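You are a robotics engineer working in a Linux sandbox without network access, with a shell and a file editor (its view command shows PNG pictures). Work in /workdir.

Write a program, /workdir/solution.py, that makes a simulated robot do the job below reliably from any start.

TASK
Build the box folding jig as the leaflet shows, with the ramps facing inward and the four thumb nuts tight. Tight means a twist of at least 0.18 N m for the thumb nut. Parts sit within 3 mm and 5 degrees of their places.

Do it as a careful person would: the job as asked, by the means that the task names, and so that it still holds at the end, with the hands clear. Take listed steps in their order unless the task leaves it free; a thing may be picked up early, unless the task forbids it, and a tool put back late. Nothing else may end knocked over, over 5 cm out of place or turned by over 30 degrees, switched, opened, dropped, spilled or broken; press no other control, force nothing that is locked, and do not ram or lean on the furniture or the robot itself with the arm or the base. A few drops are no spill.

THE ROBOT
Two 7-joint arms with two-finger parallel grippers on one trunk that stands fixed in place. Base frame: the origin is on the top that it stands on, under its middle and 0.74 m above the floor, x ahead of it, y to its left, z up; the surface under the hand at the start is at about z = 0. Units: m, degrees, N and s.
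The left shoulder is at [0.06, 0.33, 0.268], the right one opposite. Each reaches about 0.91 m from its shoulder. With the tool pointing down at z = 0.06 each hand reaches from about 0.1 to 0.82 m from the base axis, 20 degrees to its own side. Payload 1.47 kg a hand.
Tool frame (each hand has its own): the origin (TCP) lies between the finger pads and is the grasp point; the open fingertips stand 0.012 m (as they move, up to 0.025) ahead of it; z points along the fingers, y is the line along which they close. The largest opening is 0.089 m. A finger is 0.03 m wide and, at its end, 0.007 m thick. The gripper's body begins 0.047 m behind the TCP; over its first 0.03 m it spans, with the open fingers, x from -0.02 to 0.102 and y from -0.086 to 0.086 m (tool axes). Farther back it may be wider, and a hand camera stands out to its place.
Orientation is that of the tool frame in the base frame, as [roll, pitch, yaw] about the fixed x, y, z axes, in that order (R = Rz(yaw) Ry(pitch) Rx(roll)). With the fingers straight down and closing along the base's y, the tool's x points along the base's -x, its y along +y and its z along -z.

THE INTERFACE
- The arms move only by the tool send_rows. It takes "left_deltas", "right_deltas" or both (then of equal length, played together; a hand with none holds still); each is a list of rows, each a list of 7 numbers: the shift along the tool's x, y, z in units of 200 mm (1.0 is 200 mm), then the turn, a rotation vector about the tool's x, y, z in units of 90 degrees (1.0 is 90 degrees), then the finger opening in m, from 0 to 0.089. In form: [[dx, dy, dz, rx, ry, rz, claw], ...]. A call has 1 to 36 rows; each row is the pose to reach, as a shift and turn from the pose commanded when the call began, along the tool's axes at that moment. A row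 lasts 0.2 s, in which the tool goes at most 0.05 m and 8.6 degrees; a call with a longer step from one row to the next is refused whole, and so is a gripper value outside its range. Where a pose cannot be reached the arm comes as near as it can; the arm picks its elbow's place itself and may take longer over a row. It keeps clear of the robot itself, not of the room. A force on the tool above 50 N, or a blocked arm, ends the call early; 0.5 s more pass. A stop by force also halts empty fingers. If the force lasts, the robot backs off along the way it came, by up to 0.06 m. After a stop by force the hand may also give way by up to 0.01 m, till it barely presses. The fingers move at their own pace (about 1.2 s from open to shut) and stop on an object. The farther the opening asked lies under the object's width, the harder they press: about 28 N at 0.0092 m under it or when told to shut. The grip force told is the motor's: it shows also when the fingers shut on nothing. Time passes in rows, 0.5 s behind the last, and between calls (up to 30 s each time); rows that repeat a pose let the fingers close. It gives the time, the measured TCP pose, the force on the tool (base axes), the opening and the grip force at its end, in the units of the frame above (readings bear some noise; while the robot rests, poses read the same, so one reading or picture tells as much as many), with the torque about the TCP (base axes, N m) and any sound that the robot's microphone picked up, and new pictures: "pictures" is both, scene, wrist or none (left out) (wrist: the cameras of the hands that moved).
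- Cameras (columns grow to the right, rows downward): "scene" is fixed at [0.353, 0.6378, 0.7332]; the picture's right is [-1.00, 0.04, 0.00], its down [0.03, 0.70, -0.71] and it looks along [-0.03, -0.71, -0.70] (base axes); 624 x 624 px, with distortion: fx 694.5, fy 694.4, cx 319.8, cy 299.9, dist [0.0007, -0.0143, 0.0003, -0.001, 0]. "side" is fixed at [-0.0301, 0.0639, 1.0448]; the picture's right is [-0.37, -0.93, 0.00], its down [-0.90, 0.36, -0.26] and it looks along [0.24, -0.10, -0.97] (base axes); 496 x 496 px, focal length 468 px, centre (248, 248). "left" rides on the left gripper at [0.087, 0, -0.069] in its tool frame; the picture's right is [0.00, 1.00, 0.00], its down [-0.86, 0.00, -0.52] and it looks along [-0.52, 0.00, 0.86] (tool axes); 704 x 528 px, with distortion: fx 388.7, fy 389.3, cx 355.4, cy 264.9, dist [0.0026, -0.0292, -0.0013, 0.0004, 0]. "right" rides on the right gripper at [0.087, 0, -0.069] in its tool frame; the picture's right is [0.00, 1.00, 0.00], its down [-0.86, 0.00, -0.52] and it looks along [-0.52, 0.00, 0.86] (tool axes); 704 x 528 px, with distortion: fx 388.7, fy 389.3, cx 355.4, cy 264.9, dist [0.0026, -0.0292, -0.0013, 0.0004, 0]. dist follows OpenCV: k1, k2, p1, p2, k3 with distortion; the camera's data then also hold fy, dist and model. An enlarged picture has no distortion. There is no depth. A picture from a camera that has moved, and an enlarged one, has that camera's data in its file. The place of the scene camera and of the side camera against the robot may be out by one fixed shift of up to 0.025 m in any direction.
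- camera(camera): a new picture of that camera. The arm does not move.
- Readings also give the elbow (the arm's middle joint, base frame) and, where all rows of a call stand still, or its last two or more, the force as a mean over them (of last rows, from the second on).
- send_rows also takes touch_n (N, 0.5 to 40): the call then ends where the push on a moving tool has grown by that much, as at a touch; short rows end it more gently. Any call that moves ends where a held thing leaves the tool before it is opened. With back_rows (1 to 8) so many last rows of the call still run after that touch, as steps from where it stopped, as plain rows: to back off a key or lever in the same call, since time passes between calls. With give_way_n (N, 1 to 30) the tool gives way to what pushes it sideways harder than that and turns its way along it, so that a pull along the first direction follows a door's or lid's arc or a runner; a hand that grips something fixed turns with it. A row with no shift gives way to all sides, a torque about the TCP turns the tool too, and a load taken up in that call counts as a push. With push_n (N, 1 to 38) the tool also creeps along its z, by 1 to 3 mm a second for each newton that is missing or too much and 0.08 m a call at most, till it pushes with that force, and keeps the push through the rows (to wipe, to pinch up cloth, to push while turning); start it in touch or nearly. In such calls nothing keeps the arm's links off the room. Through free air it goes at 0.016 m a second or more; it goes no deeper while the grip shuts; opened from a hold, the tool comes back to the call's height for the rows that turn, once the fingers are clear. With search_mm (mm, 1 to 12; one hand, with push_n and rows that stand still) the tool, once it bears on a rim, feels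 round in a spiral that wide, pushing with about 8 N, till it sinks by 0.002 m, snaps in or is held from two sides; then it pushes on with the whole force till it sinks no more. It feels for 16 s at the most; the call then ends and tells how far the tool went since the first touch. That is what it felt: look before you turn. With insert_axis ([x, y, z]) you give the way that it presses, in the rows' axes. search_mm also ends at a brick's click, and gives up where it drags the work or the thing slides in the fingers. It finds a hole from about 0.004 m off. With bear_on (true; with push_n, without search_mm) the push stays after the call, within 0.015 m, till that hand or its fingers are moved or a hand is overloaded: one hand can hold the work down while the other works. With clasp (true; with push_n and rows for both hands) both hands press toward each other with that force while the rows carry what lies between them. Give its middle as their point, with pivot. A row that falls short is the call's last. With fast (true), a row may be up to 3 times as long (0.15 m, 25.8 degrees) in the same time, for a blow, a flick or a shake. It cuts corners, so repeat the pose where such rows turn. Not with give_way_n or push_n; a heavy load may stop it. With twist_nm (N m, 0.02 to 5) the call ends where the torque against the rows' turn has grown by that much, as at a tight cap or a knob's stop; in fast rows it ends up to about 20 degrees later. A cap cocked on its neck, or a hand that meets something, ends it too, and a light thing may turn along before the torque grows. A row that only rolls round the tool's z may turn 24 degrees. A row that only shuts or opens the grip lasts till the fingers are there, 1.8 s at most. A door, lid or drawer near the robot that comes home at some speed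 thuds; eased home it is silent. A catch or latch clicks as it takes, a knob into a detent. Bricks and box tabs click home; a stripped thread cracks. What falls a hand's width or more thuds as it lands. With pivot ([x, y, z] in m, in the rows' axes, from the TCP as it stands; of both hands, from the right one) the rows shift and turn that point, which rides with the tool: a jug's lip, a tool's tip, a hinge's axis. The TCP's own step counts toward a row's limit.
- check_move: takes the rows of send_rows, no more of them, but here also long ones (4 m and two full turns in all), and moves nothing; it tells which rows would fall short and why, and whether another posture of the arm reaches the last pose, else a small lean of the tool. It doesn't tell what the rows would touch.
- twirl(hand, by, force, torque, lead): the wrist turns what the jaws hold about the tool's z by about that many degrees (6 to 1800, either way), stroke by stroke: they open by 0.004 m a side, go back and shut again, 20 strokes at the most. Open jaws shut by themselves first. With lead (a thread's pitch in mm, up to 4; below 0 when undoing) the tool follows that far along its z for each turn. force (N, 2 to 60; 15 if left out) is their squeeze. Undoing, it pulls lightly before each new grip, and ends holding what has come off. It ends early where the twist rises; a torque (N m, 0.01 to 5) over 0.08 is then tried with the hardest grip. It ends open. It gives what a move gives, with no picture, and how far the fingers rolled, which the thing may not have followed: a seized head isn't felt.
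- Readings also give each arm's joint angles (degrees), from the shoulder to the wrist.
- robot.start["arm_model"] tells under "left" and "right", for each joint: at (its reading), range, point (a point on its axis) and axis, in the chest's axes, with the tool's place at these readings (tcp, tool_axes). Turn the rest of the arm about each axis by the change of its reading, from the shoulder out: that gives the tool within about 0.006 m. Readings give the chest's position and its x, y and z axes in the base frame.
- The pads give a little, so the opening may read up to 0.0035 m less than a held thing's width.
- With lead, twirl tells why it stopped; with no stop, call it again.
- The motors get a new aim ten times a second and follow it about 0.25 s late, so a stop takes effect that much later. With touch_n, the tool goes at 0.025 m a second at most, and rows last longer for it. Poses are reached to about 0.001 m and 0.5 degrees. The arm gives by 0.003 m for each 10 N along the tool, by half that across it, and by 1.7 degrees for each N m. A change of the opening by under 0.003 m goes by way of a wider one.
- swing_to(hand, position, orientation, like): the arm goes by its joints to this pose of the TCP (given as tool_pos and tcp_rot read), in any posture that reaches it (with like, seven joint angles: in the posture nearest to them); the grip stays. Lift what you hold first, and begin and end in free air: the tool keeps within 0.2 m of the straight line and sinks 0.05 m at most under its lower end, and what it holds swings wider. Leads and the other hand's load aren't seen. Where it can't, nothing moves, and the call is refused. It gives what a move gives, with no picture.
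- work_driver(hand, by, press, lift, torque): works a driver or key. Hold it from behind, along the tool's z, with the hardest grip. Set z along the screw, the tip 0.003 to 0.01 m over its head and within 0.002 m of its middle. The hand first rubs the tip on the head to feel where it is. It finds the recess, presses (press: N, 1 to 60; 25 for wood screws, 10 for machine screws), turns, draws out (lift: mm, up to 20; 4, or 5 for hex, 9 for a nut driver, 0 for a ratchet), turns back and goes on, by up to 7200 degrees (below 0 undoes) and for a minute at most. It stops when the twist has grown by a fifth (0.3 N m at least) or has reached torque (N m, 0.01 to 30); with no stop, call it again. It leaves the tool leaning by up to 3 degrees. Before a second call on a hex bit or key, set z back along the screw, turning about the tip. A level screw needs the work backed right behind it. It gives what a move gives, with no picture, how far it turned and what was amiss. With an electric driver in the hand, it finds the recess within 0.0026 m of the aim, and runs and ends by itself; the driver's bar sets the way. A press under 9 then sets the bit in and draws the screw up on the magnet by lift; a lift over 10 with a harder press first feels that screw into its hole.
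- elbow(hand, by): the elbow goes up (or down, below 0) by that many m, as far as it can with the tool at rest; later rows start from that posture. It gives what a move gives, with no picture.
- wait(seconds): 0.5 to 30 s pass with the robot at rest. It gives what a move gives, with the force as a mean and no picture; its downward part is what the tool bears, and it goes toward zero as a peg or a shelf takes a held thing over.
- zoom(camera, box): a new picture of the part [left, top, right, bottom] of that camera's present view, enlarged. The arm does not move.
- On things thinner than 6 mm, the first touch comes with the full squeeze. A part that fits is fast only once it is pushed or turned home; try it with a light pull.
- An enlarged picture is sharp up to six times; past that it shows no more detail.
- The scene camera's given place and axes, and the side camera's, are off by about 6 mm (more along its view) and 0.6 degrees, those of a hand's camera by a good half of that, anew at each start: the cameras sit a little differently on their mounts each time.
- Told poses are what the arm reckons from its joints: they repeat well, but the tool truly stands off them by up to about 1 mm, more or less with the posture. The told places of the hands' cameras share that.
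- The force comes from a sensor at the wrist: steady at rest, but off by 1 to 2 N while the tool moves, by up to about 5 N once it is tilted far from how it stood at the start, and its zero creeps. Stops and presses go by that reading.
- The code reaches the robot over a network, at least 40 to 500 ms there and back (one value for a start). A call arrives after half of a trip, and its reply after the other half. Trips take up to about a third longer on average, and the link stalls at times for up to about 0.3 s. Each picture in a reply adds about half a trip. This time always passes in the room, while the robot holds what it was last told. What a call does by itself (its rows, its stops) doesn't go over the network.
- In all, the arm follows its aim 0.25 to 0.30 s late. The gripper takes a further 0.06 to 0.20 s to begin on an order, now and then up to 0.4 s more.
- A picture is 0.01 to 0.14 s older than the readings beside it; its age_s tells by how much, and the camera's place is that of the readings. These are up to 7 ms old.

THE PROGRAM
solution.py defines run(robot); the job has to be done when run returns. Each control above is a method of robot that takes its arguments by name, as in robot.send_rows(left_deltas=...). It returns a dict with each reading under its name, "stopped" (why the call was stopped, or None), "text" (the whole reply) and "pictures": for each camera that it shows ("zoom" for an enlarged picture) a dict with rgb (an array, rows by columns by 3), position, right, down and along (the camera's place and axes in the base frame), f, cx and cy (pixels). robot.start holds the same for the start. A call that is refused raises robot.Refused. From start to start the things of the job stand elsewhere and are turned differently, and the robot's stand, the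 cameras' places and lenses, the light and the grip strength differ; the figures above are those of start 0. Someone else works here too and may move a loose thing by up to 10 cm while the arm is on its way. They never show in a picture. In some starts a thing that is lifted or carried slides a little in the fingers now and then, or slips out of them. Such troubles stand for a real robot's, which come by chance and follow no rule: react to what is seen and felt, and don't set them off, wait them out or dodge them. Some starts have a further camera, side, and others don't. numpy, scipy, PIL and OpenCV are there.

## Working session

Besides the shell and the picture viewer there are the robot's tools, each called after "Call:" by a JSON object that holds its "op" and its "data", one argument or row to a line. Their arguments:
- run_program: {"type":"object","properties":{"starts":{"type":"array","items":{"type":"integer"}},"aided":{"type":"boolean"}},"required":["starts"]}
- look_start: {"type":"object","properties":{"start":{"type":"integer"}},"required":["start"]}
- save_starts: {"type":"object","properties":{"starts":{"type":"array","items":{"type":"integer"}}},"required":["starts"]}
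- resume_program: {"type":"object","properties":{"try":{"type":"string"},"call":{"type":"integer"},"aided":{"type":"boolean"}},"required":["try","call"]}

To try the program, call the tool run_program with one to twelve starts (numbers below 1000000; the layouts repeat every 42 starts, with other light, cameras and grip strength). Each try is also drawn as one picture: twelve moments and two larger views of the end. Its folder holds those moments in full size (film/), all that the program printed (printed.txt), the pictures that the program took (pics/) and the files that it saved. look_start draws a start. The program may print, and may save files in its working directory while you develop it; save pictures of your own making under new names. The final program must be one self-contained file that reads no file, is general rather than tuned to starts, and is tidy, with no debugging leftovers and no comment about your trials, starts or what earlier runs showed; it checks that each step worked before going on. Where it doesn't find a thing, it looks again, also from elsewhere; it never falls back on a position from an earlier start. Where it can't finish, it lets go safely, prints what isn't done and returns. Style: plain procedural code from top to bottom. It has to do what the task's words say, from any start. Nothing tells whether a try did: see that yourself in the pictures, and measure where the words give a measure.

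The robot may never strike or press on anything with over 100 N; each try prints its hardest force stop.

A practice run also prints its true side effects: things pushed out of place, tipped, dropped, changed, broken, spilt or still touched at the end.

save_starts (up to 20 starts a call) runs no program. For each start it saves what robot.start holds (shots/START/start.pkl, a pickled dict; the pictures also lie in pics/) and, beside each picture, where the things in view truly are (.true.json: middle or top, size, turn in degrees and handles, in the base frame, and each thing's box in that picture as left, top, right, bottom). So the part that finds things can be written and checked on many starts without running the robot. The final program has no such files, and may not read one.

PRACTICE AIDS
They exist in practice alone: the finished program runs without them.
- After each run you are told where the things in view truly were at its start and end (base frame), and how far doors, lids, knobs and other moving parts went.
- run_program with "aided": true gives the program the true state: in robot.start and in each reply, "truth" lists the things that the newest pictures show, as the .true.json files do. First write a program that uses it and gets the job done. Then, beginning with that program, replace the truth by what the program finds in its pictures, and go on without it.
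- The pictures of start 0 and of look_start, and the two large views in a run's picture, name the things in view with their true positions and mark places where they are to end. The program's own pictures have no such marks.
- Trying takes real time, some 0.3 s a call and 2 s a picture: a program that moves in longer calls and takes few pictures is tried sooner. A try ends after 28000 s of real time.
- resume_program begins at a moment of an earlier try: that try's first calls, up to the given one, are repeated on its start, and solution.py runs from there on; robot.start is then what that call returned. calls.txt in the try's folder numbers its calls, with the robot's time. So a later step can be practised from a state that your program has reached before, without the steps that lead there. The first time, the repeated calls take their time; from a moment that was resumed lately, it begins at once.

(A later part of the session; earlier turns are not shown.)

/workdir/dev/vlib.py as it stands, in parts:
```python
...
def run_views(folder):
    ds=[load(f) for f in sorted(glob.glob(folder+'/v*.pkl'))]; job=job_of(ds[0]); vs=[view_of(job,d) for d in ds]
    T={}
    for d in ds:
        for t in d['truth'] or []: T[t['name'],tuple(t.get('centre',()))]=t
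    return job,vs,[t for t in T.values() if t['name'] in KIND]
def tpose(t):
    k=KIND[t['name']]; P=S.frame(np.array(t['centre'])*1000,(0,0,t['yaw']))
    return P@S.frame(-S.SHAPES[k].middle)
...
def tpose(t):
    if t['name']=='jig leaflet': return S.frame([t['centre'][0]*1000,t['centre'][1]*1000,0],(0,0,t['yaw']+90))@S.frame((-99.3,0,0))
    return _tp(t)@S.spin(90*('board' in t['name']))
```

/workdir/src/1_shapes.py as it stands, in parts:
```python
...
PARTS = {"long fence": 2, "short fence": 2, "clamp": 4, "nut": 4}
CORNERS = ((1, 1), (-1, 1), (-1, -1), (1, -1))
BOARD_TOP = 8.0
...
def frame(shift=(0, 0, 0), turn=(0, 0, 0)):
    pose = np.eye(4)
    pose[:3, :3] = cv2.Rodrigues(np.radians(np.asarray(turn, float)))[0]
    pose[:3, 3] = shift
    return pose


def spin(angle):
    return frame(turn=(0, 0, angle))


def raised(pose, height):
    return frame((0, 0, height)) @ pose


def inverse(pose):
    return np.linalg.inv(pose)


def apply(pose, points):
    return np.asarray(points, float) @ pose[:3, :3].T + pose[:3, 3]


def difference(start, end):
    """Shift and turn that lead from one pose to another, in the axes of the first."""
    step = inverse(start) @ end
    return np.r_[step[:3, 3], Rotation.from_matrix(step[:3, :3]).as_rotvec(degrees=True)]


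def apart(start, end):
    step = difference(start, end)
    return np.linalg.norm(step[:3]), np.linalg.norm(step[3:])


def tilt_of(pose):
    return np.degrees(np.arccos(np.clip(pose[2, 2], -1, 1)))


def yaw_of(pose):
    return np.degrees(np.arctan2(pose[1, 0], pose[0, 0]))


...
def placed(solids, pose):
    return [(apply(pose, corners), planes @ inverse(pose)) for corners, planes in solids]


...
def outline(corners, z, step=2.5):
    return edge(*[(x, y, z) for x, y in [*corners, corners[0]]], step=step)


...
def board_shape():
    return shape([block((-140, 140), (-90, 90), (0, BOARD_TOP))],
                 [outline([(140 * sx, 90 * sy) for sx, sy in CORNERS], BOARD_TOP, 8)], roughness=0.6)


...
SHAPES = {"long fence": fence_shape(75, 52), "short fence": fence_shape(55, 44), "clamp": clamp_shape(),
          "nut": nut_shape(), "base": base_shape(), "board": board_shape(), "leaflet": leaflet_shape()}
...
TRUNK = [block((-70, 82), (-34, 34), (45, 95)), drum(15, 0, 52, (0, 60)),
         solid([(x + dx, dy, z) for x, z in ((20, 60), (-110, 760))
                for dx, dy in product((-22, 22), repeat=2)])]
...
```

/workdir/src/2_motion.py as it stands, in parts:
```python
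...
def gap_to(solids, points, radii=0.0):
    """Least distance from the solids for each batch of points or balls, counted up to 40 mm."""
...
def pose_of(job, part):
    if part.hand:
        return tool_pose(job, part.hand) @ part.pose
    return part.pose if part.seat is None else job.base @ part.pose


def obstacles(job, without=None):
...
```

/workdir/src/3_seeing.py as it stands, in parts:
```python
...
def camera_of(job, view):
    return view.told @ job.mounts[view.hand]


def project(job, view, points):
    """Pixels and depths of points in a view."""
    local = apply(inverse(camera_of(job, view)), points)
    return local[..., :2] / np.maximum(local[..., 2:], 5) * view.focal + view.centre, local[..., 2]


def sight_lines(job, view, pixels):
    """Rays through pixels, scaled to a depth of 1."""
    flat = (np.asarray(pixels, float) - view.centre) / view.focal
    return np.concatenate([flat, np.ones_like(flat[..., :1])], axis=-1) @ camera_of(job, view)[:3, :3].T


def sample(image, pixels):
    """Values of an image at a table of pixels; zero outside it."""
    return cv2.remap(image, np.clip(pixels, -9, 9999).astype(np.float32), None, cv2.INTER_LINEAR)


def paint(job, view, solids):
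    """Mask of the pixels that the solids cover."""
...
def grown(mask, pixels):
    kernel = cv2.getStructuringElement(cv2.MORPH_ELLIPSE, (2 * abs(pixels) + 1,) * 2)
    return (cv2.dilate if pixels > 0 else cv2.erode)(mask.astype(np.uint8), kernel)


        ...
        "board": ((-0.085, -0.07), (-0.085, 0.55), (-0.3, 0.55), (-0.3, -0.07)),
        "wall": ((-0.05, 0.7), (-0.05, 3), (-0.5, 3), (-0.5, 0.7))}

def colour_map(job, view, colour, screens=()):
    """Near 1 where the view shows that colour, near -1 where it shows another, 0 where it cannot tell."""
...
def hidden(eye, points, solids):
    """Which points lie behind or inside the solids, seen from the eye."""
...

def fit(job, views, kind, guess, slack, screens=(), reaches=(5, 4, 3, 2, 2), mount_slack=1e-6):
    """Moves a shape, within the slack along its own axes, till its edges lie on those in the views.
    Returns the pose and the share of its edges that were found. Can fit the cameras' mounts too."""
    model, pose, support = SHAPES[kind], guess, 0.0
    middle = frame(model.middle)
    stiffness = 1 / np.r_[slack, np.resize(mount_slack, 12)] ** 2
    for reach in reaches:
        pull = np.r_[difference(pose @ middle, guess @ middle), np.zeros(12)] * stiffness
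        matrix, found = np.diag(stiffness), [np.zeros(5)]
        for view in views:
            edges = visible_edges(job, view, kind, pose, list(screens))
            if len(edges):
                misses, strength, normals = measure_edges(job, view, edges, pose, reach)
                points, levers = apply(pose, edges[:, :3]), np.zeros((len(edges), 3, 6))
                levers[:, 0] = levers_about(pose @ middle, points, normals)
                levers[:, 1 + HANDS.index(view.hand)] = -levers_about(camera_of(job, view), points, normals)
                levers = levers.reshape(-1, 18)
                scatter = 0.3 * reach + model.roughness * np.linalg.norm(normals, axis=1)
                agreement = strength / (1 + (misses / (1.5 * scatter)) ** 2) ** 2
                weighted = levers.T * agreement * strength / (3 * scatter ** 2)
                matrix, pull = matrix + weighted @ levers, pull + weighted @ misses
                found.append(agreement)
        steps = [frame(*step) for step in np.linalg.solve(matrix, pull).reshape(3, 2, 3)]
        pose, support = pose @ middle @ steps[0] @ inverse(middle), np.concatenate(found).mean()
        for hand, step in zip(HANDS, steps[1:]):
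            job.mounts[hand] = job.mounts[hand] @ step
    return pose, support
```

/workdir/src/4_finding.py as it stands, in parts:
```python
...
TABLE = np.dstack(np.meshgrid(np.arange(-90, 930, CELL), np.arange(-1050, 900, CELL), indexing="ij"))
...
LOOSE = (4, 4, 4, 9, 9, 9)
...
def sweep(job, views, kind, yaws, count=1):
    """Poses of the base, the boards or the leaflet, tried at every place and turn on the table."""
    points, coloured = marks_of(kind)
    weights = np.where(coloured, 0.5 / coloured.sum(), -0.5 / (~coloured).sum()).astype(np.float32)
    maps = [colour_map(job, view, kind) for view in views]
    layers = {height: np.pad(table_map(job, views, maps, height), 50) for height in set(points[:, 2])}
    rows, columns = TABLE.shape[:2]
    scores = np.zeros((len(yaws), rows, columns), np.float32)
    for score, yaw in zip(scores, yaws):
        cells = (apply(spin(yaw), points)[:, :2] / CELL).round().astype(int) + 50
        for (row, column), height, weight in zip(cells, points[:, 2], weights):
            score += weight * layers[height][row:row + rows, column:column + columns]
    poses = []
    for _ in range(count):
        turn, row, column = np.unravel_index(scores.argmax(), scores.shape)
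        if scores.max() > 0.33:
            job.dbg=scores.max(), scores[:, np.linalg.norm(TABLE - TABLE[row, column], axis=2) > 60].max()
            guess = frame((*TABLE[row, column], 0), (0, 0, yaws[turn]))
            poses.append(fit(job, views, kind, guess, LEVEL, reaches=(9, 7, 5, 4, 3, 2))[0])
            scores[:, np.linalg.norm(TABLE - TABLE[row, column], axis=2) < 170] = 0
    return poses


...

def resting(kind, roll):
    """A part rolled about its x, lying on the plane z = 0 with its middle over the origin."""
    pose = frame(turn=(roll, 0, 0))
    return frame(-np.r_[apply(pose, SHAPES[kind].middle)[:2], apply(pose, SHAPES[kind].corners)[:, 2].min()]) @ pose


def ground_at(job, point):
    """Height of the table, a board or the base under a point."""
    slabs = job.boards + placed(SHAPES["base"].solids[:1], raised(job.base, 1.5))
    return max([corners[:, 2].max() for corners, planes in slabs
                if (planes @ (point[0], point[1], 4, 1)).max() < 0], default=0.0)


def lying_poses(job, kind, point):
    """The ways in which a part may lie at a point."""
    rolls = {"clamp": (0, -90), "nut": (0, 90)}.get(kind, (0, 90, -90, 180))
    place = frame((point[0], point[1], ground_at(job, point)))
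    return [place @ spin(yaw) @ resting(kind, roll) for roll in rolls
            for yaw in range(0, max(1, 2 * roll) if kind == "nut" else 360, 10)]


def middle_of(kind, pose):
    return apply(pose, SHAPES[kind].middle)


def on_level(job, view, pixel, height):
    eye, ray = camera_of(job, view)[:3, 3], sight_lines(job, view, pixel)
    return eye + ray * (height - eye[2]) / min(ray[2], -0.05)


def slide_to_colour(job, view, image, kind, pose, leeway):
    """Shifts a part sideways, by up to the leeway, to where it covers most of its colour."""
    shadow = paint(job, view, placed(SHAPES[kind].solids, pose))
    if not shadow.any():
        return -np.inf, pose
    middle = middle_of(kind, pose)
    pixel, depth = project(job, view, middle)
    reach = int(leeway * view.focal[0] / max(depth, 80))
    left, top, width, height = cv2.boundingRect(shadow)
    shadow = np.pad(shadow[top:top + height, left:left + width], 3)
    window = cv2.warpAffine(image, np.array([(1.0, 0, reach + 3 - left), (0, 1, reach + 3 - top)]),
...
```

```bash
cd /workdir && python3 - <<'EOF'
p='src/1_shapes.py'; s=open(p).read()
s=s.replace('''                 [outline([(140 * sx, 90 * sy) for sx, sy in CORNERS], BOARD_TOP, 8)], roughness=0.6)''','''                 [outline([(140 * sx, 90 * sy) for sx, sy in CORNERS], z, 8) for z in (0, BOARD_TOP)],
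                 roughness=0.6)''')
open(p,'w').write(s)
p='src/3_seeing.py'; s=open(p).read()
s=s.replace('''def fit(job, views, kind, guess, slack, screens=(), reaches=(5, 4, 3, 2, 2), mount_slack=1e-6):
    """Moves a shape, within the slack along its own axes, till its edges lie on those in the views.''','''def fit(job, views, kind, guess, slack, screens=(), reaches=(5, 4, 3, 2, 2), axes=np.eye(4), mount_slack=1e-6):
    """Moves a shape, within the slack along the axes, till its edges lie on those in the views.''')
s=s.replace('''    middle = frame(model.middle)
''','''    middle = frame(model.middle)
    middle[:3, :3] = guess[:3, :3].T @ axes[:3, :3]
''')
s=s.replace('''        "wall": (''','''        "ground": ((-0.3, -0.1), (0.27, -0.1), (0.5, 0.42), (0.1, 0.5), (-0.3, 0.6)),
        "wall": (''')
open(p,'w').write(s)
p='src/4_finding.py'; s=open(p).read()
s=s[:s.index('def resting(')]
s=s.replace('''            job.dbg=scores.max(), scores[:, np.linalg.norm(TABLE - TABLE[row, column], axis=2) > 60].max()
''','')
s+='''def resting(kind, roll):
    """A part rolled about its x, lying on the plane z = 0 with its middle over the origin."""
    pose = frame(turn=(roll, 0, 0))
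    return frame(-np.r_[middle_of(kind, pose)[:2], apply(pose, SHAPES[kind].corners)[:, 2].min()]) @ pose


def middle_of(kind, pose):
    return apply(pose, SHAPES[kind].middle)


def slabs(job):
    return job.boards + placed(SHAPES["base"].solids[:1], raised(job.base, 1.3))


def ground_at(job, points):
    """Height of the table, a board or the base under points."""
    heights = [corners[:, 2].max() * ((np.asarray(points)[..., :2] @ planes[:, :2].T + planes[:, 2:] @ (4, 1)).max(-1) < 0)
               for corners, planes in slabs(job)]
    return np.max(heights, axis=0)


def lying_poses(job, kind, point):
    """The ways in which a part may lie flat at a point."""
    rolls = {"clamp": (0, -90), "nut": (0, 90)}.get(kind, (0, 90, -90, 180))
    place = frame((point[0], point[1], ground_at(job, point)))
    return [place @ spin(yaw) @ resting(kind, roll) for roll in rolls
            for yaw in range(0, max(1, 2 * roll) if kind == "nut" else 360, 10)]


def tipped_poses(job, kind, pose):
    """A part that lies across the rim of a board or of the base may have tipped over it."""
    points, poses = apply(pose, SHAPES[kind].edges[:, :3]), []
    for corners, planes in slabs(job):
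        sides, top = planes[np.abs(planes[:, 2]) < 0.5], corners[:, 2].max()
        outside = points @ sides[:, :3].T + sides[:, 3]
        if outside.max(1).min() < 2 and outside.max() > top:
            *outward, offset = sides[outside.max(0).argmax()]
            rim = frame(np.multiply(outward, -offset) + (0, 0, top))
            level = raised(pose, top - points[:, 2].min())
            poses.append(level)
            for back in (0, 3, 6) if kind == "nut" else (2,):
                angle = np.degrees(np.arcsin(top / max(outside.max() - back, 1.35 * top)))
                tip = frame(turn=angle * np.cross((0, 0, 1), outward))
                poses.append(rim @ tip @ inverse(rim) @ frame(np.multiply(outward, -back)) @ level)
    return poses


def levelled(job, kind, pose):
    """A part that seems to lie almost flat on even ground does lie flat."""
    axis = np.abs(pose[2, :3]).argmax()
    lean = np.degrees(np.cross(pose[:3, axis] * np.sign(pose[2, axis]), (0, 0, 1)))
    middle = middle_of(kind, pose)
    flat = frame(middle, lean) @ frame(-middle) @ pose
    points = apply(flat, SHAPES[kind].edges[:, :3])
    sunk = ground_at(job, points).max() - points[:, 2].min()
    sway = np.abs(points - apply(pose, SHAPES[kind].edges[:, :3])).max()
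    return raised(flat, sunk) if abs(sunk) < 2 and sway < 2 else pose


def on_level(job, view, pixel, height):
    eye, ray = camera_of(job, view)[:3, 3], sight_lines(job, view, pixel)
    return eye + ray * (height - eye[2]) / min(ray[2], -0.05)


def slide_to_colour(job, view, image, kind, pose, leeway):
    """Shifts a part sideways, by up to the leeway, to where it covers most of its colour."""
    shadow = paint(job, view, placed(SHAPES[kind].solids, pose))
    if not shadow.any():
        return -np.inf, pose
    middle = middle_of(kind, pose)
    pixel, depth = project(job, view, middle)
    reach = int(leeway * view.focal[0] / max(depth, 80))
    left, top, width, height = cv2.boundingRect(shadow)
    shadow = np.pad(shadow[top:top + height, left:left + width], 3)
    window = cv2.warpAffine(image, np.array([(1.0, 0, reach + 3 - left), (0, 1, reach + 3 - top)]),
                            (width + 2 * reach + 6, height + 2 * reach + 6), flags=cv2.INTER_NEAREST)
    scores = cv2.matchTemplate(window, (1.3 * shadow - 0.3 * grown(shadow, 3)).astype(np.float32), cv2.TM_CCORR)
    _, score, _, spot = cv2.minMaxLoc(scores)
    shift = on_level(job, view, pixel + spot - reach, middle[2]) - on_level(job, view, pixel, middle[2])
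    return score, frame(shift) @ pose


def colour_shares(job, views, maps, kind, pose):
    """Means of the colour maps inside a part's outline and just around it."""
    inside, around = [], []
    for view, image in zip(views, maps):
        shadow = paint(job, view, placed(SHAPES[kind].solids, pose))
        inside.append(image[grown(shadow, -1) > 0])
        around.append(image[grown(shadow, 6) > grown(shadow, 2)])
    return [values.sum() / (np.abs(values).sum() + 40) for values in map(np.concatenate, (inside, around))]


def in_sight(job, view, point):
    pixel, depth = project(job, view, point)
    return (depth > 40 and sample(view.clear, pixel[None, None]).all()
            and not hidden(camera_of(job, view)[:3, 3], point[None], view.fingers + job.leaflet + TRUNK)[0])


def screens_for(job, views, point, without=None):
    """The known things that may stand between the views and what lies near a point."""
    lines = np.array([np.linspace(camera_of(job, view)[:3, 3], point, 20) for view in views]).reshape(1, -1, 3)
    return [body for body in obstacles(job, without)
            if body[0][:, 2].max() > BOARD_TOP + 1 and gap_to([body], lines, 80)[0] < 0]


def lookalikes(job, part):
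    """The things that show a part's colour without being that part."""
    return job.leaflet + [body for other in job.parts if other.kind == part.kind and other is not part
                          for body in placed(SHAPES[other.kind].solids, pose_of(job, other))]


def locate(job, views, part, guesses, leeway, slack=LOOSE, axes=np.eye(4)):
    """The pose near one of the guesses that fits the views best, and from 0 to 1 how well."""
    kind = part.kind
    screens = screens_for(job, views, middle_of(kind, guesses[0]), part)
    maps = [colour_map(job, view, kind, [] if part.hand else lookalikes(job, part)) for view in views]
    slid = sorted((slide_to_colour(job, views[0], maps[0], kind, guess, leeway) for guess in guesses),
                  key=lambda result: -result[0])
    starts, results = [], []
    for score, start in slid:
        if len(starts) < 7 and score >= 0.6 * slid[0][0] and all(apart(start, other)[1] > 22 for other in starts):
            starts.append(start)
    if not part.hand and part.seat is None:
        starts += [slide_to_colour(job, views[0], maps[0], kind, tipped, 8)[1]
                   for start in starts[:5] for tipped in tipped_poses(job, kind, start)]
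    for start in guesses[:1] + starts:
        pose, support = fit(job, views, kind, start, slack, screens, axes=axes)
        inside, around = colour_shares(job, views, maps, kind, pose)
        results.append((pose, 0.6 * support + 0.3 * inside - 0.1 * around))
    return max(results, key=lambda result: result[1])


def coloured_spots(job, view, kind):
    """Places where a view shows a patch of a part's colour, of about its size, that nothing known explains."""
    known = [body for part in job.parts for body in placed(SHAPES[part.kind].solids, pose_of(job, part))]
    unexplained = (colour_map(job, view, kind) > 0.2) & (grown(paint(job, view, known + job.leaflet), 3) == 0)
    _, _, stats, centres = cv2.connectedComponentsWithStats(grown(grown(unexplained, -2), 2))
    spots, size = [], np.ptp(SHAPES[kind].corners, axis=0)
    for pixels, centre in zip(stats[1:, 4], centres[1:]):
        spot = on_level(job, view, centre, size[2] / 2 + 5)
        spot = on_level(job, view, centre, size[2] / 2 + ground_at(job, spot))
        share = pixels * (project(job, view, spot)[1] / view.focal[0]) ** 2 / (size[0] * size[1])
        if 0.25 < share < 5 and (TABLE[0, 0] < spot[:2]).all() and (spot[:2] < TABLE[-1, -1]).all():
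            spots.append((min(share, 1) - np.linalg.norm(centre - view.centre) / 600, spot, view))
    return spots


def new_part(kind):
    return SimpleNamespace(kind=kind, pose=None, hand=None, seat=None, grip=None, tight=False, quality=0, views=[])


def overlap(job, first, second):
    """Whether two parts claim the same space."""
    points = apply(pose_of(job, first), (SHAPES[first.kind].edges[:, :3] + SHAPES[first.kind].middle) / 2)
    return gap_to(placed(SHAPES[second.kind].solids, pose_of(job, second)), points[None])[0] < -2


def find_parts(job, views, kind):
    """Adds the parts of a kind that the views show and that are not known yet."""
    tried = []
    for _ in range(3 * PARTS[kind] + 4):
        spots = [entry for view in views for entry in coloured_spots(job, view, kind)
                 if sum(np.linalg.norm(entry[1] - spot) < 25 and 1 + (seen is view) for spot, seen in tried) < 2]
        if not spots:
            break
        _, spot, view = max(spots, key=lambda entry: entry[0])
        tried.append((spot, view))
        part = new_part(kind)
        part.views = [view] + [other for other in views if other is not view and in_sight(job, other, spot)][:3]
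        pose, part.quality = locate(job, part.views, part, lying_poses(job, kind, spot), 35)
        part.pose = levelled(job, kind, pose)
        ground = [colour_map(job, seen, "ground", screens_for(job, [seen], spot)) for seen in part.views]
        part.dbg=colour_shares(job, part.views, ground, kind, pose)[1]
        rivals = [other for other in job.parts if overlap(job, part, other)]
        if (part.quality > 0.42 and colour_shares(job, part.views, ground, kind, pose)[1] > -0.1
                and all(other.seat is None and other.quality < part.quality for other in rivals)):
            job.parts = [other for other in job.parts if all(other is not rival for rival in rivals)] + [part]
        else: job.rej.append(part)
'''
open(p,'w').write(s)
EOF
cat > /tmp/d1.py <<'EOF'
import sys; sys.path.insert(0,'/workdir/dev'); from vlib import *
for s in (4,11,17,29,35,37):
    job,vs,T=run_views(f'runs/010_start{s}'); t0=time.time(); job.rej=[]
    def err(k,P):
        d=min((S.difference(tpose(t),P@S.spin(a)) for t in T if KIND[t['name']]==k for a in(0,180)),key=np.linalg.norm); return d[[0,1,5]]
    job.base=S.sweep(job,vs[:8],'base',range(0,180,4))[0]
    job.base,_=S.fit(job,vs,'base',job.base,S.LEVEL,reaches=(12,10,8,6,4,3,2,2,2),mount_slack=(3,3,5,.3,.3,.3))
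    L=S.sweep(job,vs[:8],'leaflet',range(-30,31,3))[0]; print(s,'leaf',err('leaflet',L),end=' ')
    B=S.sweep(job,vs,'board',range(0,180,4),2); print('boards',*[err('board',b) for b in B],'%.1fs'%(time.time()-t0))
    job.leaflet=S.placed(S.SHAPES['leaflet'].solids,L); job.boards=sum((S.placed(S.SHAPES['board'].solids,b) for b in B),[]); job.walls=[]
    for k in ['short fence','clamp','long fence','nut']: S.find_parts(job,vs,k)
    for p in job.parts+[None]+job.rej:
        if p is None: print('\n   REJ',end=''); continue
        m=S.middle_of(p.kind,p.pose); t=min((t for t in T if KIND[t['name']]==p.kind),key=lambda t:np.linalg.norm(m-np.array(t['centre'])*1000))
        if p.quality>.3: print(' ',p.kind[:2],'%.2f g%.1f'%(p.quality,p.dbg),'e%.0f'%np.linalg.norm(m-np.array(t['centre'])*1000),'y%d'%((S.yaw_of(p.pose)-t['yaw']+180)%360-180) if p.kind!='nut' else '','t%d/%d'%(S.tilt_of(p.pose),t['tilt']),end=';')
    print('%.1fs'%(time.time()-t0))
EOF
python3 /tmp/d1.py; grep -i -B1 -A3 "twirl\|strokes" runs/009_start32/printed.txt | cut -c1-420 | head -30
```

```text
4 leaf [0.46 0.48 0.22] boards [ 1.34  4.33 -1.6 ] [ 0.62 -0.54  0.72] 3.0s
  sh 0.81 g1.0 e1 y0 t5/5;  sh 0.80 g1.0 e1 y0 t0/0;  cl 0.86 g1.0 e1 y0 t0/0;  cl 0.86 g1.0 e0 y0 t0/0;  cl 0.87 g1.0 e1 y0 t0/0;  cl 0.86 g1.0 e1 y0 t0/0;  lo 0.76 g1.0 e1 y0 t5/6;  lo 0.80 g1.0 e1 y0 t0/0;  nu 0.76 g1.0 e1  t0/0;  nu 0.77 g1.0 e1  t0/0;  nu 0.77 g1.0 e1  t0/0;  nu 0.63 g1.0 e1  t34/41;
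   REJ  sh 0.43 g-0.3 e905 y-63 t86/5;  cl 0.31 g0.0 e491 y-117 t0/0;  cl 0.34 g-0.7 e290 y89 t89/0;  nu 0.43 g-0.7 e316  t102/0;23.6s
11 leaf [-0.05 -0.59  0.  ] boards [-0.16 -1.77  0.04] [-0.13 -1.09 -0.32] 2.1s
  sh 0.80 g1.0 e1 y0 t5/5;  sh 0.86 g1.0 e1 y0 t0/0;  sh 0.49 g0.4 e721 y101 t173/0;  sh 0.45 g0.1 e768 y-161 t176/0;  cl 0.85 g1.0 e1 y0 t9/10;  cl 0.87 g1.0 e2 y0 t0/0;  cl 0.82 g1.0 e2 y0 t0/0;  cl 0.88 g1.0 e2 y0 t0/0;  lo 0.71 g1.0 e2 y0 t5/6;  lo 0.74 g1.0 e1 y0 t0/0;  nu 0.77 g1.0 e2  t0/0;  nu 0.79 g1.0 e1  t0/0;  nu 0.76 g1.0 e2  t0/0;  nu 0.80 g1.0 e2  t0/0;
   REJ  sh 0.40 g-0.1 e742 y113 t87/0;  nu 0.63 g-0.8 e458  t90/0;11.6s
17 leaf [1.39 0.11 0.36] boards [ 0.66 -0.36  0.2 ] [ 0.49  0.43 -0.37] 2.1s
  sh 0.79 g1.0 e1 y0 t7/7;  sh 0.78 g1.0 e1 y0 t0/0;  sh 0.42 g-0.1 e932 y83 t174/7;  cl 0.77 g1.0 e1 y0 t15/17;  cl 0.87 g1.0 e1 y0 t0/0;  cl 0.88 g1.0 e1 y0 t0/0;  cl 0.87 g1.0 e1 y0 t0/0;  lo 0.78 g1.0 e1 y0 t0/0;  lo 0.78 g1.0 e1 y0 t0/0;  nu 0.67 g1.0 e1  t0/0;  nu 0.75 g1.0 e1  t38/39;  nu 0.77 g1.0 e1  t0/0;  nu 0.75 g1.0 e1  t0/0;
   REJ  nu 0.50 g-0.1 e455  t90/0;15.8s
29 leaf [ 0.34 -0.57  0.1 ] boards [ 0.14 -2.33  0.13] [-0.45 -1.1  -0.01] 2.1s
  sh 0.60 g1.0 e1 y0 t90/90;  sh 0.78 g1.0 e1 y0 t0/0;  cl 0.76 g1.0 e2 y0 t0/0;  cl 0.80 g1.0 e1 y0 t0/0;  cl 0.80 g1.0 e1 y0 t0/0;  cl 0.76 g1.0 e1 y0 t0/0;  lo 0.75 g1.0 e1 y0 t0/0;  lo 0.72 g1.0 e2 y179 t90/90;  nu 0.69 g1.0 e1  t0/0;  nu 0.70 g1.0 e2  t0/0;  nu 0.66 g1.0 e2  t0/0;  nu 0.64 g1.0 e2  t0/0;
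   REJ  sh 0.36 g0.1 e935 y-120 t90/0;  cl 0.52 g-0.3 e427 y14 t90/0;  cl 0.33 g-0.5 e271 y14 t89/0;  cl 0.34 g-0.5 e270 y-164 t89/0;  nu 0.45 g-0.8 e415  t84/0;  nu 0.43 g-0.8 e412  t0/0;  nu 0.38 g-0.2 e493  t86/0;13.0s
35 leaf [ 0.51 -0.82 -0.17] boards [-0.15  0.59 -0.65] [ 0.17 -0.57  0.04] 2.1s
  sh 0.78 g1.0 e1 y0 t7/7;  sh 0.84 g1.0 e1 y0 t0/0;  sh 0.45 g0.1 e806 y-21 t177/0;  cl 0.88 g1.0 e2 y0 t0/0;  cl 0.87 g1.0 e1 y0 t0/0;  cl 0.88 g1.0 e2 y0 t0/0;  cl 0.87 g1.0 e1 y0 t0/0;  lo 0.80 g1.0 e1 y0 t0/0;  lo 0.73 g1.0 e1 y0 t0/0;  nu 0.76 g1.0 e2  t0/0;  nu 0.69 g1.0 e2  t0/0;  nu 0.74 g1.0 e1  t0/0;  nu 0.73 g1.0 e1  t0/0;
   REJ  nu 0.52 g-0.9 e336  t90/0;15.2s
37 leaf [-0.18  0.46 -0.02] boards [ 0.57 -0.57  0.1 ] [-0.13  0.38 -0.01] 2.2s
  sh 0.78 g1.0 e0 y0 t0/0;  sh 0.75 g1.0 e1 y0 t7/8;  cl 0.79 g1.0 e1 y0 t10/10;  cl 0.80 g1.0 e2 y0 t12/13;  cl 0.79 g1.0 e1 y0 t0/0;  cl 0.82 g1.0 e1 y0 t0/0;  lo 0.78 g1.0 e0 y0 t0/0;  lo 0.76 g1.0 e0 y0 t0/0;  nu 0.72 g1.0 e1  t0/0;  nu 0.66 g1.0 e0  t0/0;  nu 0.68 g1.0 e1  t8/0;  nu 0.56 g1.0 e0  t0/0;
   REJ  sh 0.34 g-0.1 e896 y-35 t90/8;  nu 0.41 g-0.1 e474  t85/0;  nu 0.42 g-0.1 e472  t77/0;  nu 0.33 g-0.5 e533  t94/0;  nu 0.34 g-0.5 e505  t94/0;17.6s
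twirl 189.1 [429.2 -70.8  85.6] [179.2, -0.8, -90.6] F [0.5, 0.0, -0.9] T [0.01, 0.09, 0.01] w 0.0448 0.2 ['fingers rolled: 720.0', 'strokes: 5']
37.588597774505615 [27.0, 9.9, 8.1, 130.5, -2.4, 40.9, 127.5] None ['chest axes', 'fingers rolled', 'strokes', 'truth', 'pictures']
     jig base [0.348, 0.03, 0.036] -90.0 0
     corner clamp [0.414, -0.057, 0.05] -90.0 0
     thumb nut [0.429, -0.071, 0.067] -87.0 0
twirl 240.3 [429.3 -71.5  82.3] [179.0, -0.1, -90.8] F [0.7, -0.4, -0.7] T [0.06, 0.1, 0.01] w 0.0445 0.1 ['fingers rolled: 720.0', 'strokes: 5']
41.01714563369751 [29.0, 10.1, 5.8, 131.0, -0.7, 39.9, 126.1] None ['chest axes', 'fingers rolled', 'strokes', 'truth', 'pictures']
     jig base [0.348, 0.03, 0.036] -90.0 0
     corner clamp [0.414, -0.057, 0.05] -90.0 0
     thumb nut [0.429, -0.071, 0.064] -83.0 0
twirl 276.6 [428.9 -70.6  80.2] [179.6, 0.7, -59.7] F [0.7, -0.2, -0.9] T [0.04, 0.11, 0.02] w 0.0441 0.0 ['fingers rolled: 339.0', 'strokes: 4', 'stopped: the twist at the wrist rose to the torque asked for']
30.474920511245728 [26.8, 10.1, 8.1, 131.6, -1.1, 38.8, 95.4] the twist at the wrist rose to the torque asked for ['chest axes', 'fingers rolled', 'strokes', 'truth', 'pictures']
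     jig base [0.348, 0.03, 0.036] -90.0 0
     corner clamp [0.414, -0.057, 0.05] -90.0 0
     thumb nut [0.429, -0.071, 0.063] -105.0 0
```

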